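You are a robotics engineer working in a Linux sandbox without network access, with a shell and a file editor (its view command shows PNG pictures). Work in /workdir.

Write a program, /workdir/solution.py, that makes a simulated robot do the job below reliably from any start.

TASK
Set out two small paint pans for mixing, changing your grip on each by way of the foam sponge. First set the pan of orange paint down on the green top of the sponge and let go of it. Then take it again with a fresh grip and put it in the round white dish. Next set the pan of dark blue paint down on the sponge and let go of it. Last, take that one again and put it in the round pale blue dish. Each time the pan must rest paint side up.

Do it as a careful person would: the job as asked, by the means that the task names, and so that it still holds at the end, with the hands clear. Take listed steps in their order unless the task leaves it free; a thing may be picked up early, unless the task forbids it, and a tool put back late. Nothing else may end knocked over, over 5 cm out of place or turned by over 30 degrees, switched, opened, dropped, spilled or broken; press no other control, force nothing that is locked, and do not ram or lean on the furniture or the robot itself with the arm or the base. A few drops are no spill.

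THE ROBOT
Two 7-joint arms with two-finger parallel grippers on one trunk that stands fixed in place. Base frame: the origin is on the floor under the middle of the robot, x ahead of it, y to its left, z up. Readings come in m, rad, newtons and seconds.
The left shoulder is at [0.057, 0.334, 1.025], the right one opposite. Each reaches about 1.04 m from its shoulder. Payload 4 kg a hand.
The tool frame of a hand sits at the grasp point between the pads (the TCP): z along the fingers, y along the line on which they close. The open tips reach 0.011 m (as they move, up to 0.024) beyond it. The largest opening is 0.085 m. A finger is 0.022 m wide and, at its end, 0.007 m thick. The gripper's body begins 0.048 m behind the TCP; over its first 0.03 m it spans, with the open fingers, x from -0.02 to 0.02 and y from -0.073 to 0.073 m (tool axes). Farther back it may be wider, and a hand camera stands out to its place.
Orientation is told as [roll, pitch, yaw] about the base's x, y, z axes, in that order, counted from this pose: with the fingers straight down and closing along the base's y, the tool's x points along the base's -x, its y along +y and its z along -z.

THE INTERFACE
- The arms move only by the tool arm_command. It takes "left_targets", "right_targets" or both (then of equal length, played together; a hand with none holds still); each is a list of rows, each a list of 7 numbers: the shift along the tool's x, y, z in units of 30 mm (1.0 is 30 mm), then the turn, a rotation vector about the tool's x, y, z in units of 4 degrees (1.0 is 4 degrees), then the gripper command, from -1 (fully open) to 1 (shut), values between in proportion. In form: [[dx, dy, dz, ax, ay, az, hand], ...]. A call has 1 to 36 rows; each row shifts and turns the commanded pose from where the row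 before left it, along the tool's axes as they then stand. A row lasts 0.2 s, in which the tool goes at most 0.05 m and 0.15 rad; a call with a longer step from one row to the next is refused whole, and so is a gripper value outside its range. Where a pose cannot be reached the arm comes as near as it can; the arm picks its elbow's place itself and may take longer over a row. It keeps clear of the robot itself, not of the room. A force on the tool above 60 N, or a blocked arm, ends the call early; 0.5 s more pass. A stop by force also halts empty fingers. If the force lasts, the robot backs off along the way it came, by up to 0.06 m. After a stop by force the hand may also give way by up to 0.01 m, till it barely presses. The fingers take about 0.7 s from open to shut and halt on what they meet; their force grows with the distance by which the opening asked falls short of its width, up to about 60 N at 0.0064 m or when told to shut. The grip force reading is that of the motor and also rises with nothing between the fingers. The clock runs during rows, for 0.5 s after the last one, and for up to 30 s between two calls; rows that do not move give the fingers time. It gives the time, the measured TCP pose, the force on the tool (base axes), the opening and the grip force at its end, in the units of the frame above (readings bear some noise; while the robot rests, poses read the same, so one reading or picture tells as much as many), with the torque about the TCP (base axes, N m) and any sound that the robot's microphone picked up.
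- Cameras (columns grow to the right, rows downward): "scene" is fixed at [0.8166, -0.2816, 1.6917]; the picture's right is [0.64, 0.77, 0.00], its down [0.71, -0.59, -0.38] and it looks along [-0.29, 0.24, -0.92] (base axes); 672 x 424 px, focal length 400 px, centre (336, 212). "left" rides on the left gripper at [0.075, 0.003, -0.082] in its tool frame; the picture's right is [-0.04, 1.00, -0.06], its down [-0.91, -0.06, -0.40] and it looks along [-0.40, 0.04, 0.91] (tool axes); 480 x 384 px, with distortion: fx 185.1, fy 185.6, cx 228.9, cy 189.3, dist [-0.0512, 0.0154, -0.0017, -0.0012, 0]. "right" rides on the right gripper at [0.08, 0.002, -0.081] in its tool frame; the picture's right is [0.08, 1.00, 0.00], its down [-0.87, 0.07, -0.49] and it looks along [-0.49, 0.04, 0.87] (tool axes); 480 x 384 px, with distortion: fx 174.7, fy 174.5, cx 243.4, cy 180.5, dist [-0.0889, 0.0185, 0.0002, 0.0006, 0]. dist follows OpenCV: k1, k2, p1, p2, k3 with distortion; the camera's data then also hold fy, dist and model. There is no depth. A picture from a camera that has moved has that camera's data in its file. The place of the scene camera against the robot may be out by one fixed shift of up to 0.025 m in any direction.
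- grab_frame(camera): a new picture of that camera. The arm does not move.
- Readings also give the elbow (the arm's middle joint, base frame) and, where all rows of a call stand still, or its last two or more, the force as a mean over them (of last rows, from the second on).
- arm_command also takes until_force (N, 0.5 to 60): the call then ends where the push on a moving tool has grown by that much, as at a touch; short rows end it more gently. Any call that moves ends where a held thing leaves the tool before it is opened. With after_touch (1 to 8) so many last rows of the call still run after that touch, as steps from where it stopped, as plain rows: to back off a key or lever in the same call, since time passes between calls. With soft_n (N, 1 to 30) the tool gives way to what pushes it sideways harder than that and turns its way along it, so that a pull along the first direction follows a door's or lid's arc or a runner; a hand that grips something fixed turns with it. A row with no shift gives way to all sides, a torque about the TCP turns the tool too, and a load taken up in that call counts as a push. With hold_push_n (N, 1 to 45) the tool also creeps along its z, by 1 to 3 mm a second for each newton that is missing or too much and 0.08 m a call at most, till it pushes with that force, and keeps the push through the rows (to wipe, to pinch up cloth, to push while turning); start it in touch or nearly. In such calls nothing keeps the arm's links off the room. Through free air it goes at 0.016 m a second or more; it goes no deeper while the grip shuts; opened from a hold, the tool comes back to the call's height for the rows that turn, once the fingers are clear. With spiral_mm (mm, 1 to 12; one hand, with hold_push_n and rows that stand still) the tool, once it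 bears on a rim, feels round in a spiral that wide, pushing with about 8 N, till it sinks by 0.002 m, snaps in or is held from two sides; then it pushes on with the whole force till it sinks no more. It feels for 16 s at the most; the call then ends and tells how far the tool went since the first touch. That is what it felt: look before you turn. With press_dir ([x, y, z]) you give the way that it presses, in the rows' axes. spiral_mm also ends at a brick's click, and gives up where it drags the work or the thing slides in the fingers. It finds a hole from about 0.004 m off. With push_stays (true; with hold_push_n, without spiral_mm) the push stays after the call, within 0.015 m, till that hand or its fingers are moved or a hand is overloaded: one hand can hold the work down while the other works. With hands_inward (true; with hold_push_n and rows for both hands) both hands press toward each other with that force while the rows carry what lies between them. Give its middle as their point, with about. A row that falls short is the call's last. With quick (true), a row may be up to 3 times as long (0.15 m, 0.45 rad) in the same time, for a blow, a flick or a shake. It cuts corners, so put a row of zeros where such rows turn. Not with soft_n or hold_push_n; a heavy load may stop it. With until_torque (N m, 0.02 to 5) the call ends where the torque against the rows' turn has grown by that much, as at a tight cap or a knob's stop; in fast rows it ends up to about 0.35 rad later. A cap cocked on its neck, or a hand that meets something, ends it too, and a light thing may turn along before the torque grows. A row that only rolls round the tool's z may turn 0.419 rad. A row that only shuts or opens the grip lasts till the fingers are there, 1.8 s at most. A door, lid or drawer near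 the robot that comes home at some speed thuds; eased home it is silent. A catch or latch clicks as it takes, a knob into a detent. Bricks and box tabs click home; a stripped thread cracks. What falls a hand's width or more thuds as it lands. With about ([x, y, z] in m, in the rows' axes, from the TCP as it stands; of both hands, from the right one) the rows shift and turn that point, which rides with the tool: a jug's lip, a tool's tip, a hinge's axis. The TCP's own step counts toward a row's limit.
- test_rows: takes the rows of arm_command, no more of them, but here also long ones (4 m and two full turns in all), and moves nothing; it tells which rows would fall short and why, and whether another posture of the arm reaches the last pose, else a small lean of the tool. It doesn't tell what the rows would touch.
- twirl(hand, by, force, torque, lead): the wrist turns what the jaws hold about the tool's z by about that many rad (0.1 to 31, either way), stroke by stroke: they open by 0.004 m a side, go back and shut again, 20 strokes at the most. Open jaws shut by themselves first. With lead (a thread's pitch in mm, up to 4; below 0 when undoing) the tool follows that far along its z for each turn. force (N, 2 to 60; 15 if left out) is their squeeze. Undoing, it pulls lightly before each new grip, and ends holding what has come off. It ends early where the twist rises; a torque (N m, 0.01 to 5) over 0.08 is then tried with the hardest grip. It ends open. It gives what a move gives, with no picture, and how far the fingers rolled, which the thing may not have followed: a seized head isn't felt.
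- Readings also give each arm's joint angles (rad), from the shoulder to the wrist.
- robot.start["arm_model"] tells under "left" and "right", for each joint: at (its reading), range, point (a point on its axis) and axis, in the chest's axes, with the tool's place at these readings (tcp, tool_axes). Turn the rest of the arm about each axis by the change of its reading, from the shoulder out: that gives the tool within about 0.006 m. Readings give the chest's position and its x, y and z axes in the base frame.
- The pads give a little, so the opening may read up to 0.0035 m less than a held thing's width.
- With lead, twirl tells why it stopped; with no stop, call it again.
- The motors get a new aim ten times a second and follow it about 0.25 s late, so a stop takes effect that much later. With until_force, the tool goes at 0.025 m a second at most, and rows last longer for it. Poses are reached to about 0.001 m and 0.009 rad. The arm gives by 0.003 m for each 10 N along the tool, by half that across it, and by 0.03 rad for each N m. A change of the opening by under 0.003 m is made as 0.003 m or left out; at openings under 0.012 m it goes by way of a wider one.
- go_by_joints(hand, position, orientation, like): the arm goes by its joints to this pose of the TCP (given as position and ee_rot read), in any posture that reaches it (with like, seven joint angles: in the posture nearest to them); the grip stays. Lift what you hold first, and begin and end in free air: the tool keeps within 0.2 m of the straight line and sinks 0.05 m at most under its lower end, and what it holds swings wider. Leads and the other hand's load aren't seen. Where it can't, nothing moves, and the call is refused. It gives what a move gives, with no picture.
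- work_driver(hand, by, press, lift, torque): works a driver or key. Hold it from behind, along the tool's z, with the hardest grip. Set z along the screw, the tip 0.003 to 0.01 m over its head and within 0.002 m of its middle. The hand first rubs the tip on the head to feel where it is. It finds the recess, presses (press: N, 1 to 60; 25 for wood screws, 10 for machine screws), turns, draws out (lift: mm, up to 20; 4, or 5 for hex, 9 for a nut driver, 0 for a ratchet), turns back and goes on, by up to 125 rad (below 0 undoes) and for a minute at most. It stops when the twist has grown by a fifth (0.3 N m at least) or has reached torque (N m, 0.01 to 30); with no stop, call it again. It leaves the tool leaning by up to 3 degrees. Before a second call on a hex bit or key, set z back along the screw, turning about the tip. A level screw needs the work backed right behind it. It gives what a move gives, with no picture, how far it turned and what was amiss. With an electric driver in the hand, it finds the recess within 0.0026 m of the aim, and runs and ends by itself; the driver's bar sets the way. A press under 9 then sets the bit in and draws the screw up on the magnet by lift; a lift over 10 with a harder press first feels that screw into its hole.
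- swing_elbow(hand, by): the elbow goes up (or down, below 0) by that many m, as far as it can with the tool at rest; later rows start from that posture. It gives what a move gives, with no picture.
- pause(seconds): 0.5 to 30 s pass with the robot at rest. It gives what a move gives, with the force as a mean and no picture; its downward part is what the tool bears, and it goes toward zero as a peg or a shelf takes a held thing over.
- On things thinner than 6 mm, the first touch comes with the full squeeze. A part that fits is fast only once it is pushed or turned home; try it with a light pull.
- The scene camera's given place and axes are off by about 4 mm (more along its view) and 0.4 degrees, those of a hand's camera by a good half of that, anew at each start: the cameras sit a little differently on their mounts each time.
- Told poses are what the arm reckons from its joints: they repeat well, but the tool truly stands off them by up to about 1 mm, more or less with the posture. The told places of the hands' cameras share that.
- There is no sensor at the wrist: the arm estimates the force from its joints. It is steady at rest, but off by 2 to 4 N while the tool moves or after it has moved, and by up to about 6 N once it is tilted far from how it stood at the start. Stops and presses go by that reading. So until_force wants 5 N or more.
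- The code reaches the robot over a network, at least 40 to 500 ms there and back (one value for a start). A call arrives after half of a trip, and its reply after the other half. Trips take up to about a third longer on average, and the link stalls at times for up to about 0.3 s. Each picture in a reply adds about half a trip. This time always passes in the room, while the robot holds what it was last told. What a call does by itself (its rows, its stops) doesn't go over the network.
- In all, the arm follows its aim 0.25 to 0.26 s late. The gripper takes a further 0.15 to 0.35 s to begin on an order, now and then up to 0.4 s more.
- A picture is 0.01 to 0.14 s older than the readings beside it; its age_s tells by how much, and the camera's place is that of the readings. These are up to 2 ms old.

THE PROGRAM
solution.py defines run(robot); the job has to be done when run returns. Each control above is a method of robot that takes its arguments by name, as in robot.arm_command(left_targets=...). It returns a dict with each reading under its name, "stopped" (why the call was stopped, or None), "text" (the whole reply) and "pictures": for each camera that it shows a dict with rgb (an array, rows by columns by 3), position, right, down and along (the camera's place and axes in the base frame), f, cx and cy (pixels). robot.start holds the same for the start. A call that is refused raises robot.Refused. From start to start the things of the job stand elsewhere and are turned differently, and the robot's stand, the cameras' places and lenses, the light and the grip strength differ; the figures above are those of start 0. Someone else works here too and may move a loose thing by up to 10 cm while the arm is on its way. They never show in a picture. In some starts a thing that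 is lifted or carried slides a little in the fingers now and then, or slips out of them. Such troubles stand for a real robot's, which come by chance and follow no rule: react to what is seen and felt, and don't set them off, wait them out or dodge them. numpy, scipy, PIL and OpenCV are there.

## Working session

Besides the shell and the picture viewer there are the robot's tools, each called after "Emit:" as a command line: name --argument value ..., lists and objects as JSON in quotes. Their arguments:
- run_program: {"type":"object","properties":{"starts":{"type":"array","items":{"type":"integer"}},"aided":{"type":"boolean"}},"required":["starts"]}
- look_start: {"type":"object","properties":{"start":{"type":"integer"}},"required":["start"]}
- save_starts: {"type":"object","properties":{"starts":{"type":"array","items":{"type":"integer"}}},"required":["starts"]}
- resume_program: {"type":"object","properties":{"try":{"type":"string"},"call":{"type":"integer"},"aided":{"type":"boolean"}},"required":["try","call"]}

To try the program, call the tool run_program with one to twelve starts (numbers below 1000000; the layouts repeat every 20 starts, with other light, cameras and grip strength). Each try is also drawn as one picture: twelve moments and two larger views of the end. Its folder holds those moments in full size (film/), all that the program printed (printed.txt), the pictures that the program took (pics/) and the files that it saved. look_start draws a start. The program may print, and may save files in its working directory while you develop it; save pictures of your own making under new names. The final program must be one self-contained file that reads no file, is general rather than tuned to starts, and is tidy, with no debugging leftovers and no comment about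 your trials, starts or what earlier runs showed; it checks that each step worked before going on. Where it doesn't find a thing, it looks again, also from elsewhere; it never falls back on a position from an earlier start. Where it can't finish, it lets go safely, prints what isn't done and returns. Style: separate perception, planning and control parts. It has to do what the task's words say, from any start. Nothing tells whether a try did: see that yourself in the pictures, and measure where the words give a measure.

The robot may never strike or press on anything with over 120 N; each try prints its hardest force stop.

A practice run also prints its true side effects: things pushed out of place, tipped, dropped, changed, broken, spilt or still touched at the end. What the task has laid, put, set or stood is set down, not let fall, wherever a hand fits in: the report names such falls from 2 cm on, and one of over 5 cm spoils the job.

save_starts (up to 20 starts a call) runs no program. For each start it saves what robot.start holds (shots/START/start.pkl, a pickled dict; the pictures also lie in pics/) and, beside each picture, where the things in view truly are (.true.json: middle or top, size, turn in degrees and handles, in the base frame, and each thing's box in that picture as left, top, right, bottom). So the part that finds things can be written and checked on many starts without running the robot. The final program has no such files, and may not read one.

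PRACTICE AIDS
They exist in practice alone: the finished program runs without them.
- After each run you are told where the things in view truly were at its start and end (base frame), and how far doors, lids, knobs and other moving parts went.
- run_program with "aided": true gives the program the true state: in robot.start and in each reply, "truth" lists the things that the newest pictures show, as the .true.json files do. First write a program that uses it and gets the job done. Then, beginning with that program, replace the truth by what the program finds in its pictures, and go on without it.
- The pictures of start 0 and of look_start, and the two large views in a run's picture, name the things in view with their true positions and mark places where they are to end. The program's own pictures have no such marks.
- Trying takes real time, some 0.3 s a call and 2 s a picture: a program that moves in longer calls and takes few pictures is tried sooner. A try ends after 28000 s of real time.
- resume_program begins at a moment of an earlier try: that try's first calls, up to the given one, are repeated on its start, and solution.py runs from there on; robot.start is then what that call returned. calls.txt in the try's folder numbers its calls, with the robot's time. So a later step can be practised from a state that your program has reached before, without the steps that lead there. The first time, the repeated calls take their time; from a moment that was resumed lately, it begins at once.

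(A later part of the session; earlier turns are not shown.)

```bash
cd /workdir; cat parts/a_head.py parts/b_perception.py
```

```text
"""Sets two paint pans into their dishes, changing the grip on each by way of the sponge.

The parts, in order: geometry, perception, planning, control, and the job that ties them together.
Lengths are in m, angles in rad, places in the robot's base frame.
"""
from copy import copy
from dataclasses import dataclass, replace
from functools import lru_cache
from itertools import combinations, product

import cv2
import numpy as np
from scipy import ndimage
from scipy.spatial.transform import Rotation

STEPS = (("orange pan", "white dish"), ("blue pan", "blue dish"))
DISHES = ("white dish", "blue dish")
SUPPORTS = ("sponge",) + DISHES
HANDS = ("left", "right")

WORK_AREA = (0.42, 0.98, -0.70, 0.70)  # x from, x to, y from, y to: what the arms can reach
TALLEST = 0.26                         # height over the table above which the air counts as free

# Usual sizes of the things. Each is measured anew; these only guide the search.
PAN_SIZE = (0.030, 0.019, 0.0093)
PAN_RIM = 0.0013
TIPPED_SIZES = np.take(PAN_SIZE, [(0, 1, 2), (0, 2, 1), (1, 2, 0)])  # on its top, a side, an end
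SPONGE_SIZE = (0.091, 0.061, 0.032)
SPONGE_GREEN_LAYER = 0.005
DISH_SIZE = (0.089, 0.089, 0.023)
DISH_FLOOR = 0.0045
DISH_FLARE = 0.75                      # how far a dish's wall goes outward as it rises by 1

MAX_OPENING = 0.085
FINGER_HALF_WIDTH = 0.011
TIP = 0.024                            # how far the tips reach beyond the TCP while they hold a pan


class Hitch(Exception):
    """A step has not worked out, and may be tried again."""


class Failure(Exception):
    """The job cannot be finished."""


# ----------------------------------------------------------------------------------------------
# Geometry
#
# A hand's pose is (x, y, z, heading, lean). x, y and z give the point between the pads that is
# level with their lowest edge. The heading is the direction in which the hand's camera stands
# out. The lean tips the fingers toward that side about the closing line, which so stays level.
# ----------------------------------------------------------------------------------------------

def wrap(angle, period=2 * np.pi):
    return (angle + period / 2) % period - period / 2


def direction(angle):
    return np.stack([np.cos(angle), np.sin(angle), np.zeros_like(angle)], -1)


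def tool_frame(pose):
    """The TCP and the tool's axes (as columns) for a pose or an array of poses."""
    pose = np.asarray(pose, float)
    ahead, up, lean = direction(pose[..., 3]), np.array([0.0, 0.0, 1.0]), pose[..., 4:]
    x = np.cos(lean) * ahead + np.sin(lean) * up
    z = np.sin(lean) * ahead - np.cos(lean) * up
    edge = FINGER_HALF_WIDTH * np.sign(lean)
    tcp = pose[..., :3] - TIP * z + edge * x - edge * (1 - np.abs(lean) / (np.pi / 4)) * ahead
    return tcp, np.stack([x, np.cross(z, x), z], -1)


def tip_reach(opening):
    """How far the tips reach beyond the TCP: the fingers swing on links as they open."""
    return np.sqrt(0.0575 ** 2 - (opening / 2 - 0.0055) ** 2) - 0.0333


def raised(pose, height):
    """The pose, moved straight up."""
    pose = np.array(pose, float)
    pose[..., 2] += height
    return pose


def advanced(pose, distance):
    """The pose, moved along its heading."""
    pose = np.array(pose, float)
    pose[..., :3] += distance * direction(pose[..., 3])
    return pose


def drawn_back(pose, height):
    """The pose, moved up by so much and, as far as it leans, back toward the wrist."""
    return advanced(raised(pose, height), -height * np.sin(pose[..., 4:]))


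@dataclass(frozen=True)
class Face:
    """The level top of a thing: a rectangle whose length lies along yaw, or a circle."""
    x: float
    y: float
    z: float
    yaw: float
    length: float
    width: float
    circle: bool = False

    @property
    def xy(self):
        return np.array([self.x, self.y])

    def gap(self, other):
        return float(np.linalg.norm(self.xy - other.xy))

    def flanks(self):
        """The headings that its two long sides face."""
        return wrap(self.yaw + np.array([1, -1]) * np.pi / 2)

    def area(self, margin):
        return self.x - margin, self.x + margin, self.y - margin, self.y + margin

    def outside(self, points):
        """How far points lie outside the outline, seen from above; below 0 inside it."""
        dx, dy = points[..., 0] - self.x, points[..., 1] - self.y
        if self.circle:
            return np.hypot(dx, dy) - self.length / 2
        along = np.abs(dx * np.cos(self.yaw) + dy * np.sin(self.yaw)) - self.length / 2
        across = np.abs(dy * np.cos(self.yaw) - dx * np.sin(self.yaw)) - self.width / 2
        return np.maximum(along, across)

    def outline(self):
        """Points on the outline, away from any corner, and their outward normals."""
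        middle = np.array([self.x, self.y, self.z])
        if self.circle:
            normals = direction(np.linspace(0, 2 * np.pi, 40, endpoint=False))
            return middle + normals * self.length / 2, normals
        side = np.repeat(np.arange(4), 8)
        out = np.where(side % 2, self.width, self.length)[:, None] / 2
        span = np.where(side % 2, self.length, self.width) * np.tile(np.linspace(-0.33, 0.33, 8), 4)
        normals = direction(self.yaw + side * np.pi / 2)
        tangents = direction(self.yaw + (side + 1) * np.pi / 2)
        return middle + out * normals + span[:, None] * tangents, normals


# ----------------------------------------------------------------------------------------------
# Perception
# ----------------------------------------------------------------------------------------------

# For each paint: its hue, the tolerance of that (degrees), and the channel in which it is dark.
PAINTS = {"orange pan": (35, 18, 2), "blue pan": (242, 24, 1), "rose pan": (343, 24, 1)}
OUTLINE = ("x", "y", "yaw", "length", "width")
STRAY = 0.13    # how far from its last place a thing is looked for before the whole table is
FARTHEST = 0.3  # how far a pan can get from where it surely was
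CELL = 0.01     # the grid of the height map
SURE = 0.22     # the score from which a find counts as a pan with its paint side up
GLARE = 0.0015  # how much larger than it is a white face looks


class View:
    """A picture with its camera. The parts hidden by the camera's own hand are masked out."""

    def __init__(self, picture, hand=None):
        self.rgb = np.asarray(picture["rgb"], np.float32)
        self.origin = np.array(picture["position"], float)
        self.axes = np.array([picture["right"], picture["down"], picture["along"]], float)
        self.focal = np.array([picture["f"], picture.get("fy", picture["f"])])
        self.centre = np.array([picture["cx"], picture["cy"]])
        self.distortion = picture.get("dist", np.zeros(5))
        self.mask = np.ones(self.rgb.shape[:2], np.uint8)
        if hand is not None:
            self._mask_hand(*hand)

    def _mask_hand(self, tcp, axes, opening, holding):
        tip, half = tip_reach(opening), opening / 2
        boxes = [((-0.02, 0.02), (-0.075, 0.075), (-0.07, tip - 0.06))]
        for side in (-1, 1):
            for wide, thick, back in ((0.012, 0.010, -0.001), (0.014, 0.016, 0.018),
                                      (0.02, 0.036, 0.036)):
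                boxes.append(((-wide, wide), (side * (half - 0.002), side * (half + thick)),
                              (tip - 0.065, tip - back)))
        if holding:
            boxes.append(((-0.022, 0.018), (-half, half), (tip - 0.015, tip + 0.004)))
        for box in boxes:
            corners = self.project(tcp + np.array(list(product(*box))) @ axes.T)
            cv2.fillConvexPoly(self.mask, cv2.convexHull(np.round(corners).astype(np.int32)), 0)

    def shifted(self, shift):
        view = copy(self)
        view.origin = self.origin + shift
        return view

    def project(self, points):
        local = (points - self.origin) @ self.axes.T
        depth = np.maximum(local[..., 2], 1e-3)
        x, y = local[..., 0] / depth, local[..., 1] / depth
        k1, k2, p1, p2, k3 = self.distortion
        r2 = np.minimum(x * x + y * y, 5.0)
        xy, xx, yy = np.clip([x * y, x * x, y * y], -5.0, 5.0)
        radial = 1 + r2 * (k1 + r2 * (k2 + r2 * k3))
        bent = np.stack([x * radial + 2 * p1 * xy + p2 * (r2 + 2 * xx),
                         y * radial + 2 * p2 * xy + p1 * (r2 + 2 * yy)], -1)
        return np.clip(bent * self.focal + self.centre, -9000, 9000)

    def sample(self, points, image=None):
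        """The image's values at a two-dimensional array of points, and which of them are seen."""
        pixels = self.project(points).astype(np.float32)
        values = cv2.remap(self.rgb if image is None else image, pixels, None, cv2.INTER_LINEAR,
                           borderMode=cv2.BORDER_REPLICATE)
        return values, cv2.remap(self.mask, pixels, None, cv2.INTER_NEAREST) > 0

    def pixel_size(self, face):
        return np.linalg.norm(self.origin - [face.x, face.y, face.z]) / self.focal[0]

    def close_to(self, face):
        return self.pixel_size(face) < 0.0015


def level_grid(area, z, step):
    x, y = np.meshgrid(np.arange(area[0], area[1], step), np.arange(area[2], area[3], step),
                       indexing="ij")
    return np.stack([x, y, np.full_like(x, z)], -1)


def overlap(a, b):
    """The part that two areas share, or None if that is too small for a pan."""
    area = max(a[0], b[0]), min(a[1], b[1]), max(a[2], b[2]), min(a[3], b[3])
    return area if min(area[1] - area[0], area[3] - area[2]) > PAN_SIZE[1] else None


def paleness(rgb):
    return (rgb.min(-1) + 5) / (rgb.max(-1) + 5)


def whiteness(rgb):
    return rgb.min(-1)


def greenness(rgb):
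    return np.maximum(rgb[..., 1] - np.maximum(rgb[..., 0], rgb[..., 2]), 0) / (rgb[..., 1] + 10)


def woodness(rgb):
    return (rgb[..., 0] - rgb[..., 2]) / (rgb.max(-1) + 10)


def peaks(score, least, spacing, most):
    """The cells of the highest local maxima of a score map."""
    cells = np.argwhere((score >= ndimage.maximum_filter(score, spacing)) & (score > least))
    return sorted(map(tuple, cells), key=lambda cell: -score[cell])[:most]


def pattern(view, grid):
    """The fine light and dark pattern that a view shows on a level grid; 0 where it is unseen."""
    rgb, seen = view.sample(grid)
    light = np.log(rgb.mean(-1) + 15)
    fine = cv2.GaussianBlur(light, (0, 0), 1) - cv2.GaussianBlur(light, (0, 0), 3)
    return (np.tanh(fine / 0.08) * ndimage.minimum_filter(seen, 5)).astype(np.float32)


def find_camera_shift(view, others, table):
    """The shift of a camera that makes its picture of the table agree with those of the others."""
    step, margin = 0.003, 14
    inner = sum(pattern(other, level_grid(WORK_AREA, table, step)) for other in others)
    inner = inner[margin:-margin, margin:-margin]
    best, shift = -np.inf, np.zeros(3)
    for dz in np.arange(-0.036, 0.037, 0.006):
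        seen = pattern(view, level_grid(WORK_AREA, table - dz, step))
        _, score, _, (column, row) = cv2.minMaxLoc(cv2.matchTemplate(seen, inner, cv2.TM_CCORR))
        if score > best:
            best, shift = score, np.array([(margin - row) * step, (margin - column) * step, dz])
    return shift


def find_front_edge(views, table):
    """The table's edge toward the robot, as (x at y = 0, slope)."""
    xs, ys = np.arange(0.38, 0.72, 0.004), np.arange(-0.5, 0.6, 0.01)
    best, edge = -np.inf, None
    for slope in np.arange(-0.25, 0.25, 0.008):
        grid = np.stack(np.broadcast_arrays(xs[:, None] + slope * ys, ys, table), -1)
        rise = 0
        for view in views:
            rgb, seen = view.sample(grid)
            wood = woodness(rgb)
            rise = rise + (np.clip(wood[3:] - wood[:-3], -0.2, 0.2) * seen[3:] * seen[:-3]).sum(1)
        if rise.max() > best:
            best, edge = rise.max(), (xs[rise.argmax()] + 0.006, slope)
    return edge


def find_heights(views, table):
    """For each cell of the work area, the least height at which some view sees through to wood."""
    masks = []
    for view in views:
        wood = woodness(cv2.GaussianBlur(view.rgb, (0, 0), 1.0))
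        values, seen = view.sample(level_grid(WORK_AREA, table, CELL), wood)
        usual = np.percentile(values[seen], 80) if seen.any() else 1.0
        masks.append(ndimage.minimum_filter(wood > 0.78 * max(usual, 0.65), 3).astype(np.float32))
    heights = np.full(level_grid(WORK_AREA, table, CELL).shape[:2], TALLEST)
    for height in np.arange(0, TALLEST, CELL)[::-1]:
        grid = level_grid(WORK_AREA, table + height, CELL)
        for view, mask in zip(views, masks):
            wood, seen = view.sample(grid, mask)
            heights[(wood > 0.5) & seen] = height
    return heights


def find_edges(view, image, face, reach):
    """Near each point of a face's outline: where the image falls most steeply going outward.

    Returns those places, which of them are in view, and which are in view and clear edges.
    """
    points, normals = face.outline()
    pixel = view.pixel_size(face)
    offsets = np.arange(-round(4 * reach / pixel) - 4, round(4 * reach / pixel) + 5) * pixel / 4
    values, seen = view.sample(points[:, None] + offsets[:, None] * normals[:, None], image)
    fall = -ndimage.gaussian_filter1d(values, 2.0, axis=1, order=1, mode="nearest")
    best = np.argmax(fall * (1 - 0.5 * (offsets / offsets[-1]) ** 2), axis=1)
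    sizes, seen = fall[np.arange(len(best)), best], seen.all(1)
    clear = seen & (sizes > 0.15 * np.percentile(sizes[seen], 75)) if seen.any() else seen
    return points + offsets[best, None] * normals, seen, clear


def robust_step(misses, start):
    """Values near start that bring most of the misses (pixels) to 0, and the misses that remain."""
    first = misses(start)
    slopes = np.array([(misses(start + step) - first) / 1e-4 for step in 1e-4 * np.eye(len(start))])
    weighted = slopes
    for scale in (3.0, 2.0, 1.4, 1.0, 0.7, 0.7, 0.7, 0.7):
        change = -np.linalg.solve(weighted @ slopes.T + 25 * np.eye(len(start)), weighted @ first)
        rest = first + change @ slopes
        weighted = slopes / (1 + (rest / scale) ** 2)
    return start + change, rest


def fit_face(views, feature, face, free, reach, skirt=0.0):
    """Fits the named fields of a face to the edges that the feature has in the views.

    The skirt is the height of a wall of the face's own colour, which shows on its near sides.
    Returns the face, the share of its seen outline that lies on an edge, and the share seen.
    """
    images = [feature(view.rgb).astype(np.float32) for view in views]
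    origins = np.array([[view.origin] for view in views])
    pixels = np.array([[view.pixel_size(face)] for view in views])
    for span in (reach, reach * 0.6, reach * 0.4):
        edges, seen, clear = map(np.array, zip(*[find_edges(view, image, face, span)
                                                 for view, image in zip(views, images)]))
        if clear.sum() < 10:
            return face, 0.0, 0.0
        rays = (edges - origins) / (edges - origins)[..., 2:]
< truncated lines 351-521 >
... or on its wall toward a heading."""
    along, across = np.mgrid[-0.3:0.3:9j, -0.3:0.3:9j][..., None]
    points = [pan.x, pan.y, pan.z] + along * pan.length * direction(pan.yaw)
    if side is None:
        points += across * pan.width * direction(pan.yaw + np.pi / 2)
    else:
        points += pan.width / 2 * direction(side) + (across - 0.5) * [0, 0, PAN_SIZE[1]]
    plastic = whiteness(view.sample(level_grid(pan.area(0.015), pan.z, 0.001))[0]).max()
    return float(np.clip(1.2 - 3 * whiteness(view.sample(points)[0]) / plastic, 0, 1).mean())


def spot_sponges(view, area, z):
    """The green patches of the sponge's size in a view."""
    step = 0.002
    rgb, seen = view.sample(level_grid(area, z, step))
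    green = (greenness(cv2.GaussianBlur(rgb, (0, 0), 1)) > 0.1) & seen
    return [face for filled, face in patches(ndimage.binary_opening(green, iterations=2), area, z,
                                             step) if filled > 0.7 and fits(face, SPONGE_SIZE, 0.3)]


def triangulate(sightings):
    """Where the lines from the views to their faces meet, and by how much they miss that point."""
    across = []
    for view, face in sightings:
        ray = np.array([face.x, face.y, face.z]) - view.origin
        across.append((np.eye(3) - np.outer(ray, ray) / (ray @ ray), view.origin))
    point = np.linalg.lstsq(sum(m for m, _ in across), sum(m @ o for m, o in across), rcond=None)[0]
    return point, max(np.linalg.norm(m @ (point - o)) for m, o in across)


def find_sponge(views, z):
    """The sponge's top where two views agree on it, given a guess at its height; else None."""
    return next(filter(None, (match_sponge(views, z + dz) for dz in (0, 0.07, -0.07, 0.13))), None)


def match_sponge(views, z):
    spotted = [[(view, face) for face in spot_sponges(view, WORK_AREA, z)] for view in views]
    best, sponge = 0.02, None
    for first, second in combinations(spotted, 2):
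        for sightings in product(first, second):
            (x, y, top), miss = triangulate(sightings)
            scales = [(view.origin[2] - top) / (view.origin[2] - z) for view, _ in sightings]
            a, b = [Face(x, y, top, face.yaw, face.length * scale, face.width * scale)
                    for (_, face), scale in zip(sightings, scales)]
            miss += 0.02 * abs(wrap(a.yaw - b.yaw, np.pi)) + 0.5 * abs(a.length - b.length)
            if miss < best and fits(a, SPONGE_SIZE, 0.22) and fits(b, SPONGE_SIZE, 0.22):
                best, sponge = miss, a
    return sponge


def sponge_height(sponge):
    return sponge.length * SPONGE_SIZE[2] / SPONGE_SIZE[0]


def dish_feature(rgb):
    return np.sqrt(rgb[..., 2] + 10)


def spot_dishes(view, area, z):
    """The pale discs of a dish's size in a view, as (score, face)."""
    step = 0.002
    grid = level_grid(area, z, step)
    rgb, seen = view.sample(grid)
    light = cv2.GaussianBlur(dish_feature(rgb), (0, 0), 1.0)
    slopes = np.gradient(light)
    weight = ndimage.minimum_filter(seen, 5) / (np.hypot(*slopes) + 0.3)
    offsets = np.mgrid[-30:31, -30:31] * step
    distance = np.hypot(*offsets) + 1e-9
    diameters, scores = DISH_SIZE[0] * np.linspace(0.85, 1.15, 7), []
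    for diameter in diameters:
        ring = np.exp(-((distance - diameter / 2) / step) ** 2)
        scores.append(sum(cv2.filter2D((slope * weight).astype(np.float32), -1,
                                       -offset / distance * ring / ring.sum())
                          for slope, offset in zip(slopes, offsets)))
    best, found = np.max(scores, 0), []
    for cell in peaks(best, 0.25, 21, 5):
        diameter = diameters[np.argmax([score[cell] for score in scores])]
        face = Face(*grid[cell], 0.0, diameter, diameter, True)
        face, on_edge, share = fit_face([view], dish_feature, face, ("x", "y", "length"), 0.005)
        inside = rgb[(face.outside(grid) < -0.004) & seen]
        if on_edge > 0.7 and share > 0.4 and fits(face, DISH_SIZE, 0.17) and len(inside):
            bright = inside.max(-1) > 0.55 * np.percentile(inside.max(-1), 90)
            if np.mean(bright & (paleness(inside) > 0.5)) > 0.75:
                found.append((on_edge * share, face))
    return found


def blueness(view, dish):
    """How blue a dish looks in a view; nan where nothing pale shows at its place."""
    grid = level_grid(dish.area(0.05), dish.z, 0.002)
    rgb, seen = view.sample(grid)
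    inside = dish.outside(grid) < -0.004
    pale = inside & seen & (paleness(rgb) > 0.5) & (rgb.max(-1) > 70)
    if pale.sum() < 0.6 * inside.sum():
        return np.nan
    return float(np.median(np.log(rgb[pale, 2] / rgb[pale, 0])))


def find_dishes(views, z):
    """The two dishes by name, where several views agree on them; else nothing."""
    spotted = agree([find for view in views for find in spot_dishes(view, WORK_AREA, z)], 0.03)
    dishes = [face for score, face in spotted[:2] if score > 1.1]
    if len(dishes) < 2:
        return {}
    bluer = np.nansum([blueness(view, dishes[1]) - blueness(view, dishes[0]) for view in views])
    return dict(zip(DISHES, dishes if bluer > 0 else dishes[::-1])) if abs(bluer) > 0.04 else {}


def agree(found, distance):
    """Merges the finds of several views that lie together. Gives (score, face), the best first."""
    groups = []
    for score, face in sorted(found, key=lambda find: -find[0]):
        group = next((group for group in groups if group[1].gap(face) < distance), None)
        if group is None:
            groups.append([score, face])
        else:
            group[0] += score
    return sorted(map(tuple, groups), key=lambda group: -group[0])


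class Layout:
    """What has been found so far: the table, the things of the job, and how high others stand."""

    def __init__(self, table):
        self.table = table
        self.table_felt = False
        self.edge = None
        self.scene_shift = np.zeros(3)
        self.things = {}
        self.upright = {}  # for each pan found: whether it surely lies paint side up
        self.last_sure = {}  # for each pan found: where it was last held or seen from close by
        self.disproved = []
        self.heights = None
        self.clutter = None  # the places where other things lay at first

    def set_table(self, height):
        """Corrects all heights to that of the table, as found by touch."""
        for name, face in self.things.items():
            self.things[name] = replace(face, z=face.z + height - self.table)
        self.table, self.table_felt = height, True

    def inland(self, points):
        """How far points lie behind the table's front edge."""
        return points[..., 0] - self.edge[0] - self.edge[1] * points[..., 1]

    def support(self, xy):
        """The name of what lies under a place."""
        return next((name for name in SUPPORTS
                     if name in self.things and self.things[name].outside(xy) < 0), "table")

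    def level(self, support):
        """The height at which a pan rests on a support."""
        if support == "sponge":
            return self.things[support].z
        return self.table + DISH_FLOOR * (support != "table")

    def survey(self, hand_views, scene_views, earlier_views=()):
        """Searches the whole work area. Returns the names of the things found."""
        sponge = find_sponge(hand_views, self.table + SPONGE_SIZE[2])
        if self.edge is None:
            if sponge is None:
                return set()
            sponge = fit_face(hand_views, greenness, sponge, ("z",) + OUTLINE, 0.008,
                              SPONGE_GREEN_LAYER)[0]
            self.table = sponge.z - sponge_height(sponge)
            self.scene_shift = find_camera_shift(scene_views[0], hand_views, self.table)
        views = hand_views + [view.shifted(self.scene_shift) for view in scene_views]
        self.edge = self.edge or find_front_edge(views, self.table)
        found = find_dishes(views, self.table + DISH_SIZE[2])
        if sponge is not None:
            found["sponge"] = replace(sponge, z=self.table + sponge_height(sponge))
        self.things.update(found)
        pans = [name for name in PAINTS if self._find_pan(views, name, WORK_AREA)]
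        pans += [name for name, _ in STEPS if name not in pans
                 and (self._find_tipped(views, name)
                      or self._find_pan(views, name, WORK_AREA, least=SURE / 2))]
        self.heights = self._other_heights(views + list(earlier_views))
        if self.clutter is None:
            self.clutter = level_grid(WORK_AREA, self.table, CELL)[self.heights > 0]
        return set(found) | set(pans)

    def track(self, view, name):
        """Looks for a thing, right side up, around its last place. Returns whether it was seen."""
        if name in PAINTS:
            seen = self._find_pan([view], name, self.things[name].area(STRAY + 0.02))
            if seen and view.close_to(self.things[name]):
                self.last_sure[name] = self.things[name]
            return seen
        face = self._track_sponge(view) if name == "sponge" else self._track_dish(view, name)
        self.things[name] = face or self.things[name]
        return face is not None

    def track_tipped(self, view, name):
        """Measures a tipped pan in a view from straight above. Returns whether it was seen."""
        last = self.things[name]
        support = self.support(last.xy)
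        if support in DISHES:
            self.track(view, support)
            finds = [(1.0, spot_tipped_in_dish(view, self.things[support], self.level(support)))]
        else:
            finds = [(score, size_up_pan(view, face, self.level(self.support(face.xy))))
                     for score, face in self._finds([view], name, last.area(0.07), tipped=True)]
        if not self._take_best(name, [find for find in finds if find[1]], upright=False):
            return False
        self.last_sure[name] = self.things[name]
        return True

    def carried(self, name, xy):
        self.things[name] = self.last_sure[name] = replace(self.things[name], x=xy[0], y=xy[1])

    def disprove(self, name):
        """Notes that a close look has not shown a pan as and where it seemed to be."""
        self.disproved.append((name, self.upright[name], self.things[name]))

    def doubts(self, name, pan, tipped=False):
        """How often a close look has missed the pan at a place."""
        return sum(pan.gap(place) < 0.025 for other, upright, place in self.disproved
                   if other == name and not (upright and tipped))

    def _other_heights(self, views):
        """The height map of all that stands on the table, without the things of the job."""
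        cells = level_grid(WORK_AREA, self.table, CELL)
        heights = find_heights(views, self.table) * (self.inland(cells) > 0.03)
        for face in self.things.values():
            heights[face.outside(cells) < np.where(heights < 0.08, 0.035, 0.018)] = 0
        return heights

    def _trust(self, name, pan, tipped, close=False):
        """How much a find counts, given what is known already."""
        others = [self.things[other] for other in self.upright if other != name]
        if (self.inland(pan.xy) < -0.01 or any(pan.gap(other) < 0.016 for other in others)
                or pan.gap(self.last_sure.get(name, pan)) > FARTHEST):
            return 0.0
        old = tipped and self.clutter is not None and np.any(pan.outside(self.clutter) < 0.005)
        return (1.5 if close else 0.25 ** self.doubts(name, pan, tipped)) * (0.25 if old else 1)

    def _finds(self, views, name, area, tipped):
        """All that looks like the pan in an area, whatever it lies on, as (score, face)."""
        finds = []
        for support in ["table"] + [other for other in SUPPORTS if other in self.things]:
            region = area if support == "table" else overlap(area, self.things[support].area(0.06))
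            z = self.level(support) + PAN_SIZE[2]
            for view in views if region else ():
                spotted = (spot_tipped_pans(view, region, z) if tipped
                           else spot_pans(view, name, region, z, on_white=support in DISHES))
                finds += [(score * self._trust(name, pan, tipped, view.close_to(pan)), pan)
                          for score, pan in spotted if self.support(pan.xy) == support]
        return finds

    def _take_best(self, name, finds, upright, least=SURE):
        """Takes the likeliest of the finds for the pan. Returns whether there is one."""
        def rating(find):
            score, pan = find
            nearness = np.exp(-pan.gap(last) / 0.06) if last else 0
            return score * (1 + nearness) * (1 if self.support(pan.xy) == "table" else 1.3)

        last = self.last_sure.get(name) or self.things.get(name)
        finds = [find for find in finds if find[0] > least]
        if finds:
            self.things[name], self.upright[name] = max(finds, key=rating)[1], upright
        return bool(finds)

    def _find_pan(self, views, name, area, least=SURE):
        finds = [find for find in self._finds(views, name, area, tipped=False) if find[0] > least]
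        return self._take_best(name, agree(finds, 0.015), least >= SURE, least)

    def _find_tipped(self, views, name):
        """From afar a tipped pan does not show in a dish, so each dish is a guess, too."""
        finds = agree(self._finds(views, name, WORK_AREA, tipped=True), 0.015)
        for dish in filter(None, map(self.things.get, DISHES)):
            guess = Face(dish.x, dish.y, dish.z, 0.0, *PAN_SIZE[:2])
            finds.append((0.4 * self._trust(name, guess, tipped=True), guess))
        return self._take_best(name, finds, upright=False)

    def _track_sponge(self, view):
        last = self.things["sponge"]
        spotted = spot_sponges(view, last.area(STRAY + 0.06), last.z)
        for guess in sorted(spotted, key=last.gap) + [last]:
            guess = replace(last, x=guess.x, y=guess.y, yaw=guess.yaw)
            guess = fit_face([view], greenness, guess, OUTLINE[:3], 0.012, SPONGE_GREEN_LAYER)[0]
            face, on_edge, share = fit_face([view], greenness, guess, OUTLINE, 0.006,
                                            SPONGE_GREEN_LAYER)
            grid = level_grid(face.area(0.06), face.z, 0.003)
            rgb, seen = view.sample(grid)
            inside = rgb[seen & (face.outside(grid) < -0.003)]
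            if (on_edge > 0.6 and share > 0.35 and fits(face, (last.length, last.width), 0.15)
                    and np.mean(greenness(inside) > 0.1) > 0.5):
                return face if share > 0.9 else guess
        return None

    def _track_dish(self, view, name):
        last = self.things[name]
        other = self.things[DISHES[name == DISHES[0]]]
        spotted = [face for _, face in spot_dishes(view, last.area(STRAY + 0.06), last.z)
                   if face.gap(last) < STRAY and face.gap(other) > 0.05]
        return min(spotted, key=last.gap, default=None)
```

```bash
cd /workdir; sed -n 205,390p parts/b_perception.py
```

```text
        rays = (edges - origins) / (edges - origins)[..., 2:]
        drops = skirt * ((rays * face.outline()[1]).sum(-1) > 0)
        start = np.array([getattr(face, name) for name in free])

        def misses(values):
            trial = replace(face, **dict(zip(free, values)))
            points, normals = trial.outline()
            hits = origins + rays * (trial.z - drops - origins[..., 2])[..., None]
            return (((hits - points) * normals).sum(-1) / pixels)[clear]

        values, rest = robust_step(misses, start)
        face = replace(face, **dict(zip(free, values.tolist())))
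    close = np.abs(rest) < np.maximum(0.8, 0.0012 / pixels * clear)[clear]
    return face, float(close.sum() / seen.sum()), float(seen.mean(1).max())


@lru_cache
def pan_stencils(step, size):
    """For twelve yaws: the weights that average a pan's paint and each of its four rims."""
    dx, dy = np.mgrid[-size:size + 1, -size:size + 1] * step
    length, width = PAN_SIZE[0] / 2, PAN_SIZE[1] / 2

    def patch(*bands):
        cover = np.prod([np.clip((half - np.abs(u)) / step + 0.5, 0, 1) for u, half in bands], 0)
        return cover / cover.sum()

    stencils = []
    for yaw in np.arange(12) * np.pi / 12:
        along, across = dx * np.cos(yaw) + dy * np.sin(yaw), dy * np.cos(yaw) - dx * np.sin(yaw)
        sides = [(sign * along - length, across, width) for sign in (-1, 1)]
        sides += [(sign * across - width, along, length) for sign in (-1, 1)]
        stencils.append([patch((along, length - 0.005), (across, width - 0.0045))]
                        + [patch((u + 0.0005, 0.001), (v, span - 0.003)) for u, v, span in sides])
    return np.array(stencils, np.float32)


def match_pans(white, step):
    """For each cell: the contrast of a dark rectangle in a light rim there, and its best yaw."""
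    thickened, contrasts = ndimage.maximum_filter(white, 3), []
    for inner, *outer in pan_stencils(step, 13):
        rims = np.array([cv2.filter2D(thickened, -1, stencil) for stencil in outer])
        rims = (rims - cv2.filter2D(white, -1, inner)) / (rims + 60)
        contrasts.append(np.maximum(rims, 0).prod(0) ** 0.25)
    return np.max(contrasts, 0), np.argmax(contrasts, 0) * np.pi / len(contrasts)


def has_rim(view, pan, channel):
    """Whether a strong colour shows inside a pan's outline, and a white rim on all four sides."""
    points, normals = pan.outline()
    paint = np.median(view.sample((points + 2 * points.mean(0))[None] / 3)[0][0], 0)
    offsets = np.linspace(-0.0025, 0.0015, 9)[:, None]
    across = view.sample(points[:, None] + offsets * normals[:, None])[0]
    rim = across[np.arange(len(points)), across[..., channel].argmax(1)]
    sides = np.median(rim.reshape(4, -1, 3), 1)
    paler = (paleness(sides) - paleness(paint)) / (1.001 - paleness(paint))
    pixel = view.pixel_size(pan)
    return (paleness(paint) < 0.55 and paler.min() > min(0.22, 0.0004 / pixel)
            and sides.max(1).min() > min(0.55, 400 * pixel) * paint.max())


def distinct(found):
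    """Of finds that lie together, only the best."""
    kept = []
    for score, face in sorted(found, key=lambda find: -find[0]):
        if all(face.gap(other) > 0.01 for _, other in kept):
            kept.append((score, face))
    return kept


def spot_pans(view, name, area, z, on_white=False):
    """The places in a view that look like the named pan, paint side up, as (score, face).

    Unless the pan is expected on white, a pale ground lowers the score: paint on paper or on a
    palette looks much like a pan from afar.
    """
    step = 0.0015
    hue, tolerance, channel = PAINTS[name]
    grid = level_grid(area, z, step)
    rgb, seen = view.sample(grid)
    hsv = cv2.cvtColor(cv2.GaussianBlur(rgb / 255, (0, 0), 1.5), cv2.COLOR_RGB2HSV)
    coloured = (np.abs(wrap(hsv[..., 0] - hue, 360)) < tolerance) & (hsv[..., 1] > 0.22) & seen
    contrasts, yaws = match_pans(np.ascontiguousarray(rgb[..., channel]), step)
    found = []
    for cell in peaks(contrasts * coloured, 0.15, 7, 60):
        paint = Face(*grid[cell], yaws[cell], *(np.array(PAN_SIZE[:2]) - 2 * PAN_RIM))
        paint, on_edge, share = fit_face([view], lambda image: -image[..., channel], paint,
                                         OUTLINE, 0.004)
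        pan = replace(paint, length=paint.length + 2 * PAN_RIM, width=paint.width + 2 * PAN_RIM)
        if (on_edge > 0.8 and share > 0.6 and fits(pan, PAN_SIZE, 0.3)
                and pan.length > 1.2 * pan.width and has_rim(view, pan, channel)):
            near = level_grid(pan.area(0.04), z, 0.002)
            ground = view.sample(near)[0][np.abs(pan.outside(near) - 0.014) < 0.007]
            plain = 1 if on_white else np.mean(paleness(ground) < 0.75)
            found.append((contrasts[cell] * on_edge * (0.25 + 0.75 * plain ** 3), pan))
    return distinct(found)


def fits(face, size, tolerance):
    return max(abs(face.length / size[0] - 1), abs(face.width / size[1] - 1)) < tolerance


def patches(mask, area, z, step):
    """The connected parts of a mask on a level grid, as (share filled, enclosing rectangle)."""
    labels = ndimage.label(ndimage.binary_fill_holes(mask))[0]
    for label, window in enumerate(ndimage.find_objects(labels), 1):
        cells = np.argwhere(labels[window] == label) + [part.start for part in window]
        (row, column), (a, b), degrees = cv2.minAreaRect(cells.astype(np.float32))
        yield len(cells) / (a * b + 1), Face(
            area[0] + row * step, area[2] + column * step, z, np.radians(degrees + 90 * (b > a)),
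            max(a, b) * step, min(a, b) * step)


def stands_out(view, face):
    """How much whiter the whitest part of a face is than all that lies around it."""
    grid = level_grid(face.area(0.035), face.z, 0.001)
    rgb, beside = view.sample(grid)[0], face.outside(grid)
    inside = rgb[beside < 0]
    top = inside[whiteness(inside) >= np.percentile(whiteness(inside), 85)].mean(0)
    around = np.percentile(whiteness(rgb[np.abs(beside - 0.007) < 0.003]), 88)
    return (paleness(top) > 0.65) * (1 - (around + 20) / (whiteness(top) + 20))


def spot_tipped_pans(view, area, z):
    """The white rectangles of about a pan's size in a view, as (score, face)."""
    def plausible(face):
        return 0.015 < face.length < 0.045 and 0.007 < face.width < 0.034

    step = 0.001
    rgb, seen = view.sample(level_grid(area, z, step))
    ground = ndimage.grey_opening(cv2.GaussianBlur(whiteness(rgb), (0, 0), 2), 35)
    lighter = (whiteness(rgb) + 20) / (ground + 20) * seen
    masks = [lighter > ratio for ratio in (1.15, 1.6, 2.5, 4)]
    masks += [ndimage.binary_opening(mask, iterations=3) for mask in masks[2:]]  # without rims
    fitted = [fit_face([view], whiteness, face, OUTLINE, 0.004) for mask in masks
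              for _, face in patches(mask, area, z, step) if plausible(face)]
    return distinct([(on_edge * stands_out(view, face), face) for face, on_edge, share in fitted
                     if on_edge > 0.7 and share > 0.7 and plausible(face)])


def spot_tipped_in_dish(view, dish, floor):
    """A tipped pan's top in a dish, where only a faint shade around it sets it off; else None."""
    white = np.log(whiteness(view.rgb) + 20)
    best, pan = 0.45, None
    for (length, width, height), yaw in product(TIPPED_SIZES, np.arange(24) * np.pi / 24):
        points, normals = Face(0, 0, 0, yaw, length, width).outline()
        cells = level_grid(dish.area(0.03), floor + height, 0.0015)
        cells = cells[dish.outside(cells) < -0.017]
        inner, outer = (view.sample(cells[:, None] + points + offset * normals, white)[0]
                        for offset in (-0.002, 0.002))
        contrasts = np.tanh((inner - outer) / 0.15).reshape(-1, 4, 8).mean(-1).min(-1)
        if contrasts.max() > best:
            best, pan = contrasts.max(), Face(*cells[contrasts.argmax()], yaw, length, width)
    return pan


def size_up_pan(view, face, level):
    """A tipped pan's top as seen from straight above, put at the height that goes with its size.

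    Gives None if the face has the size of none of a pan's faces.
    """
    options = []
    for length, width, height in TIPPED_SIZES + [GLARE, GLARE, 0]:
        scale = (view.origin[2] - level - height) / (view.origin[2] - face.z)
        x, y = view.origin[:2] + scale * (face.xy - view.origin[:2])
        top = Face(x, y, level + height, face.yaw, scale * face.length, scale * face.width)
        if fits(top, (length, width), 0.22):
            options.append((abs(top.length - length) + abs(top.width - width), top))
    return min(options, key=lambda option: option[0], default=(0, None))[1]


def paint_share(view, pan, side=None):
    """How much paint a view shows on a tipped pan's top, or on its wall toward a heading."""
    along, across = np.mgrid[-0.3:0.3:9j, -0.3:0.3:9j][..., None]
    points = [pan.x, pan.y, pan.z] + along * pan.length * direction(pan.yaw)
    if side is None:
        points += across * pan.width * direction(pan.yaw + np.pi / 2)
    else:
        points += pan.width / 2 * direction(side) + (across - 0.5) * [0, 0, PAN_SIZE[1]]
    plastic = whiteness(view.sample(level_grid(pan.area(0.015), pan.z, 0.001))[0]).max()
    return float(np.clip(1.2 - 3 * whiteness(view.sample(points)[0]) / plastic, 0, 1).mean())


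def spot_sponges(view, area, z):
    """The green patches of the sponge's size in a view."""
    step = 0.002
    rgb, seen = view.sample(level_grid(area, z, step))
```

```bash
cd /workdir; cat parts/c_planning.py
```

```text
# ----------------------------------------------------------------------------------------------
# Planning
# ----------------------------------------------------------------------------------------------

HOVER = 0.10        # height of the tips over a pan for the first close look
GRIP_LEVEL = 0.0015  # height of the tips over the pan's foot
SPARE = 0.022       # how much wider than the pan the fingers open, where there is room
RELEASE = 0.012     # how far the fingers open to let go
WRIST = 0.31        # distance of the wrist behind the TCP
UPPER_ARM, FOREARM = 0.421, 0.314
REACH = 0.718       # distance of the wrist from the shoulder with the elbow still well bent
MAX_ROLL = 2.5      # how far the last joint turns the camera from the outward direction
HEADINGS = np.radians(np.arange(-150, 151, 15))
LEANS = np.radians([0, 8, 15, 22, 30, 38, 45])
TURNING_LEANS = np.radians([-32, -25, -15, -5, 5, 15, 25, 35, 45, 53, 60])
LOOKING_LEANS = np.radians([15, 22])
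CAMERA = np.array([0.078, 0.0, -0.082])  # about where a hand's camera sits in its tool frame
BARRED = 1e6        # the cost of what must not be done

# Ways to fit the fingers into a tight place: less spare opening, and pads off the pan's middle.
FITS = tuple(product((SPARE, 0.015, 0.01), (0.0, -0.008, 0.008)))

# Balls that enclose the hand, its camera and the wrist: centres in the tool frame, and radii.
BODY_BALLS = np.array([
    [0, 0.05, -0.065, 0.022], [0.058, 0.03, -0.152, 0.02], [0.08, 0, -0.102, 0.026],
    [0, -0.05, -0.065, 0.022], [0.058, -0.03, -0.152, 0.02], [-0.035, 0, -0.1, 0.027],
    [0, 0, -0.11, 0.043], [0, 0, -0.16, 0.045], [0, 0, -0.21, 0.047], [0, 0, -0.26, 0.05],
    [0, 0, -0.31, 0.06]])
HAND_BALLS = np.r_[BODY_BALLS, [
    [0, 0.02, 0.01, 0.016], [0, 0.03, -0.012, 0.016], [0, 0.042, -0.04, 0.02],
    [0, -0.02, 0.01, 0.016], [0, -0.03, -0.012, 0.016], [0, -0.042, -0.04, 0.02]]]

# Points on a finger's outside: across the pad, outward from the pad, and back from the tip.
FINGER_POINTS = np.array([[across * wide, out, back] for across in (-1, 0, 1) for wide, out, back
                          in ((0.011, 0.0, 0.0), (0.011, 0.007, 0.0), (0.012, 0.011, 0.01),
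                              (0.013, 0.015, 0.02), (0.016, 0.024, 0.029), (0.019, 0.032, 0.038))])

# Poses of the left hand, with heights over the table. Those of the right are their mirror images.
PARK = (0.50, 0.44, 0.28, 0.0, 0.26)
LOOKOUTS = ((0.62, 0.26, 0.28, 0.0, 0.26), (0.50, 0.17, 0.28, 0.0, 0.2),
            (0.62, 0.42, 0.28, -0.8, 0.3))


def station(hand, pose, table):
    side = 1 if hand == "left" else -1
    return raised(np.multiply(pose, [1, side, 1, side, 1]), table)


def shortfall(value, wanted, unit):
    """A cost that grows as a value falls below what is wanted."""
    return (np.maximum(wanted - value, 0) / unit) ** 2


def pose_table(point, headings, leans):
    """The poses at a point for all leans (first index) and headings (second index)."""
    return np.stack(np.broadcast_arrays(*point, headings, np.reshape(leans, (-1, 1))), -1)


def wrist_angles(wrist, axes):
    """For wrist places counted from the shoulder, with the elbow up: how safely the wrist is bent
    its usual way (the arm flips over near 0), and how far the last joint is turned."""
    reach = np.linalg.norm(wrist, axis=-1, keepdims=True)
    out = wrist / reach
    side = direction(np.arctan2(out[..., 1], out[..., 0]) + np.pi / 2)
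    cos = np.clip((reach ** 2 + FOREARM ** 2 - UPPER_ARM ** 2) / (2 * reach * FOREARM), -1, 1)
    hinge = np.cross(cos * out + np.sqrt(1 - cos ** 2) * np.cross(side, out), axes[..., 2])
    bend = (np.linalg.norm(hinge, axis=-1) + (hinge * side).sum(-1)) / 2
    return bend, np.arctan2((hinge * axes[..., 0]).sum(-1), -(hinge * axes[..., 1]).sum(-1))


@dataclass(frozen=True)
class Grip:
    """How a pan is taken (endwise: by its two ends), and the heading meant for setting it down."""
    hand: str
    endwise: bool
    heading: float
    lean: float
    spare: float
    offset: float
    end_heading: float

    def span(self, pan):
        return pan.length if self.endwise else pan.width

    def pose(self, pan):
        heading = self.heading + wrap(pan.yaw + self.endwise * np.pi / 2 - self.heading, np.pi)
        return advanced([pan.x, pan.y, pan.z - PAN_SIZE[2] + GRIP_LEVEL, heading, self.lean],
                        self.offset)


class Planner:
    """Chooses grips and routes that are within reach and keep clear of what is on the table."""

    def __init__(self, layout, shoulders, failed_grips):
        self.layout, self.shoulders, self.failed_grips = layout, shoulders, failed_grips
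        self.carry_height = layout.level("sponge") + 0.011
        heights = layout.heights * (layout.heights > 0.025)
        solid = np.arange(0, TALLEST + 0.12, CELL) < heights[..., None]
        self.distances = np.ones(solid.shape)
        if solid.any():
            self.distances = ndimage.distance_transform_edt(~solid, CELL)

    def _clearance(self, tcp, axes):
        """The gap between the hand and the tall things on the table."""
        balls = tcp[..., None, :] + HAND_BALLS[:, :3] @ np.swapaxes(axes, -1, -2)
        cells = (balls - [WORK_AREA[0], WORK_AREA[2], self.layout.table]) / CELL
        return (ndimage.map_coordinates(self.distances, np.moveaxis(cells, -1, 0), order=1,
                                        mode="nearest") - HAND_BALLS[:, 3]).min(-1)

    def _cost(self, hand, poses):
        """How awkward poses are for the arm, and how near they bring it to other things."""
        tcp, axes = tool_frame(poses)
        wrist = tcp - WRIST * axes[..., 2] - self.shoulders[hand]
        reach, gap = np.linalg.norm(wrist, axis=-1), self._clearance(tcp, axes)
        bend, roll = wrist_angles(wrist, axes)
        winding = poses[..., 3] - np.arctan2(wrist[..., 1], wrist[..., 0])
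        roll = np.abs(winding + wrap(roll - winding))
        return (BARRED * ((reach > REACH) | (roll > MAX_ROLL) | (bend < 0.15))
                + 0.3 * roll ** 2 + shortfall(REACH - reach, 0.04, 0.03)
                + shortfall(bend, 0.4, 0.15) + shortfall(gap, 0.04, 0.01))

    def _site_cost(self, hand, poses):
        """The cost of coming down to poses and lifting a pan from them."""
        lifted = raised(poses, self.carry_height - poses[..., 2])
        way = np.stack([poses, lifted, drawn_back(poses, HOVER / 2), drawn_back(poses, HOVER)])
        return self._cost(hand, way).max(0)

    def _room(self, name, poses, openings):
        """The gap that the open hand leaves to the low things around a pan."""
        tcp, axes = tool_frame(poses)
        across, out, back = FINGER_POINTS.T
        fingers = [np.stack(np.broadcast_arrays(across, side * (openings[:, None] / 2 + out),
                                                TIP - back), -1) for side in (-1, 1)]
        local = np.concatenate(fingers + [np.tile(BODY_BALLS[:, :3], (len(openings), 1, 1))], 1)
        radii = np.r_[np.zeros(2 * len(FINGER_POINTS)), BODY_BALLS[:, 3]]
        points = tcp[..., None, :] + local @ np.swapaxes(axes, -1, -2)
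        room = np.ones(poses.shape[:-1])
        for other, face in self.layout.things.items():
            if other != name:
                beside, above = face.outside(points), points[..., 2] - face.z
                within = (face.outside(poses)[..., None] < 0) & (other in SUPPORTS)
                to_wall = DISH_FLARE * above - beside if other in DISHES else 1
                beside = np.where(within, to_wall, beside)
                room = np.minimum(room, (np.maximum(beside, above) - radii).min(-1))
        return room

    def _resting_point(self, support):
        return (*self.layout.things[support].xy, self.layout.level(support) + GRIP_LEVEL)

    def _starts(self, name, pan, leans):
        """The poses for taking a pan from each side with each lean, which sides are its ends, and
        for each pose the best of the FITS and its cost. A side that has failed costs more."""
        headings, endwise = wrap(pan.yaw + np.arange(4) * np.pi / 2), np.arange(4) % 2 == 1
        level = self.layout.level(self.layout.support(pan.xy))
        poses = pose_table((pan.x, pan.y, level + GRIP_LEVEL), headings, leans)
        spans, costs = np.where(endwise, pan.length, pan.width), []
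        for spare, offset in FITS:
            room = self._room(name, advanced(poses, offset), spans + spare)
            costs.append(shortfall(room, 0.008, 0.0025) + BARRED * (room < -0.008)
                         + shortfall(spare, SPARE, 0.008) + 200 * abs(offset))
        failures = sum((np.cos(headings - grip.heading) > 0.7) + 0.5 * (endwise == grip.endwise)
                       for grip in self.failed_grips)
        return poses, endwise, np.argmin(costs, 0), np.min(costs, 0) + 4 * failures ** 2

    def _grips(self, name, pan, goal, former):
        """The grips that can bring a pan to a goal, as (cost, grip), the best first."""
        starts, endwise, fit, tightness = self._starts(name, pan, LEANS)
        ends = pose_table(self._resting_point(goal), HEADINGS, LEANS)
        options = []
        for hand in HANDS:
            taking = self._site_cost(hand, starts) + tightness
            taking += ((starts[..., 4] - 0.05) / 0.21) ** 2
            taking += endwise * (1.0 if goal in DISHES else 0.2)
            if former is not None and former.hand == hand:
                taking += 6.0 * (endwise == former.endwise)
            costs = (taking[:, :, None] + self._site_cost(hand, ends)[:, None, :]
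                     + 0.2 * np.abs(HEADINGS - starts[..., 3:4]))
            for side, end in np.argwhere(costs.min(0) < BARRED):
                lean = costs[:, side, end].argmin()
                grip = Grip(hand, endwise[side], *starts[lean, side, 3:], *FITS[fit[lean, side]],
                            HEADINGS[end])
                options.append((costs[lean, side, end], grip))
        return sorted(options, key=lambda option: option[0])

    def grip(self, name, goal, former=None, then=None):
        """The best grip or None: unlike the former, and leaving the pan well placed to go on."""
        pan = self.layout.things[name]

        def total(option):
            cost, grip = option
            if then is None:
                return cost
            x, y, z = self._resting_point(goal)
            placed = replace(pan, x=x, y=y, z=z - GRIP_LEVEL + PAN_SIZE[2],
                             yaw=grip.end_heading + grip.endwise * np.pi / 2)
            return cost + min((c for c, _ in self._grips(name, placed, then, grip)), default=1e3)

        return min(self._grips(name, pan, goal, former)[:60], key=total, default=(0, None))[1]

    def landing(self, grip, goal):
        """The pose in which the held pan rests in the middle of the goal."""
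        poses = pose_table(self._resting_point(goal), HEADINGS, grip.lean)[0]
        costs = self._site_cost(grip.hand, poses) + 3 * np.abs(HEADINGS - grip.end_heading)
        if costs.min() >= BARRED:
            raise Hitch(f"the {goal} is out of reach with this grip")
        return advanced(poses[costs.argmin()], grip.offset)

    def viewpoint(self, xy, hand, side=None):
        """A hand, if possible the given one, and its pose for looking at a place: from straight
        above, or at a slant from the given side, past the fingers."""
        poses = np.concatenate(pose_table((0, 0, self.layout.table + HOVER), HEADINGS,
                                          LOOKING_LEANS))
        tcp, axes = tool_frame(poses)
        poses[:, :2] = xy - (tcp + axes @ CAMERA)[:, :2]
        costs = np.array([np.full(len(poses), 5.0 * (other != hand)) for other in HANDS])
        if side is not None:
            poses[:, :3] += 0.16 * direction(side)
            costs += 10 * np.cos(poses[:, 3] - side) ** 2
        costs += [self._cost(other, poses) for other in HANDS]
        costs += BARRED * (self._clearance(*tool_frame(poses)) < 0.01)
        if costs.min() >= BARRED:
            raise Hitch("no camera gets safely over the place")
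        other, pose = np.unravel_index(costs.argmin(), costs.shape)
        return HANDS[other], poses[pose]

    def _turning_places(self, name, hand):
        """Places and headings on the bare table, and the costs of leaning both ways there."""
        layout, pan = self.layout, self.layout.things[name]
        cells = level_grid(WORK_AREA, layout.table + GRIP_LEVEL, CELL)
        bare = (layout.heights == 0) & (layout.inland(cells) > 0.03)
        for other, face in layout.things.items():
            bare &= (other == name) | (face.outside(cells) > 0)
        space = ndimage.distance_transform_edt(bare, CELL)[::3, ::3].ravel()
        cells = cells[::3, ::3].reshape(-1, 3)
        costs = shortfall(space, 0.05, 0.01) + np.linalg.norm(cells[:, :2] - pan.xy, axis=1) / 0.05
        best = np.argsort(costs)[:60]
        poses = np.array([pose_table(cell, HEADINGS, TURNING_LEANS[::5]) for cell in cells[best]])
        room = self._room(name, poses, np.full(len(HEADINGS), pan.length + SPARE))
        leaning = self._site_cost(hand, poses) + shortfall(room, 0.015, 0.004)
        return np.concatenate(poses[:, 0, :, :4]), (costs[best, None] + leaning.max(1)).ravel()

    def turn(self, name, risers, slack):
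        """How to give a tipped pan a quarter turn: the grip, and the first and the last pose.

        The pan is taken by its ends, and turns with the hand's lean. A side that faces one of the
        headings in risers is to come up, and the turn may fall short by slack. Where that cannot
        be done, the pan is only moved to where it can.
        """
        pan = self.layout.things[name]
        starts, endwise, fit, tightness = self._starts(name, pan, TURNING_LEANS)
        in_dish = self.layout.support(pan.xy) in DISHES
        options = []
        for hand in HANDS:
            places, placing = self._turning_places(name, hand)
            taking = self._site_cost(hand, starts) + tightness
            for (lean, side), sense in product(np.ndindex(taking.shape), (-1, 0, 1)):
                start, (spare, offset) = starts[lean, side], FITS[fit[lean, side]]
                costs = taking[lean, side] + placing + np.abs(places[:, 3] - start[3])
                end = np.r_[places[costs.argmin()],
                            np.clip(start[4] + sense * np.pi / 2, *TURNING_LEANS[[0, -1]])]
                if sense == 0:
                    end[3] -= np.sign(end[3]) * np.pi / 2 * (not endwise[side])
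                    extra = 15 + (start[4] / 0.25) ** 2 + self._site_cost(hand, end)
                elif (endwise[side] and not offset and not in_dish
                      and any(sense * np.cos(start[3] - riser) > 0 for riser in risers)):
                    extra = 15 * shortfall(abs(end[4] - start[4]), np.pi / 2, slack)
                else:
                    continue
                grip = Grip(hand, endwise[side], *start[3:], spare, offset, end[3])
                start = advanced(start, offset + 0.003 * sense)
                options.append((costs.min() + extra, grip, start, end))
        cost, *plan = min(options, key=lambda option: option[0])
        if cost >= BARRED:
            raise Failure(f"the {name} lies tipped where no hand reaches it")
        return plan

    def route(self, hand, start, end, loaded):
        """Poses that lead from start to end. A pan is kept low, and over the bare table."""
        sideways = direction(np.arctan2(*(end - start)[1::-1]) + np.pi / 2)[:2]
        routes = []
        for part, aside, up, turn in product((0.5, 0.25, 0.0), np.arange(-5, 6) * 0.03,
                                             (0.0, 0.05, 0.12, 0.2), np.arange(-2, 3) * 0.7):
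            detour, share = np.r_[aside * sideways, up, turn, 0.0], part * (end - start)
            routes.append([start, start + share + detour, end - share + detour, end])
        routes = np.array(routes)
        legs = np.diff(routes, axis=1)
        poses = routes[:, :-1, None] + legs[:, :, None] * np.linspace(0.1, 1, 10)[:, None]
        costs = 1 + self._cost(hand, poses)
        if loaded:
            costs += np.maximum(poses[..., 2] - self.carry_height, 0) / 0.004
            costs += np.minimum(shortfall(self.layout.inland(poses), 0.08, 0.022), 20)
            costs += sum(self.layout.things[dish].outside(poses) < 0.015 for dish in DISHES)
        lengths = np.linalg.norm(legs * [1, 1, 1, 0.08, 0.08], axis=-1)
        return routes[(costs.mean(-1) * lengths).sum(-1).argmin(), 1:]
```

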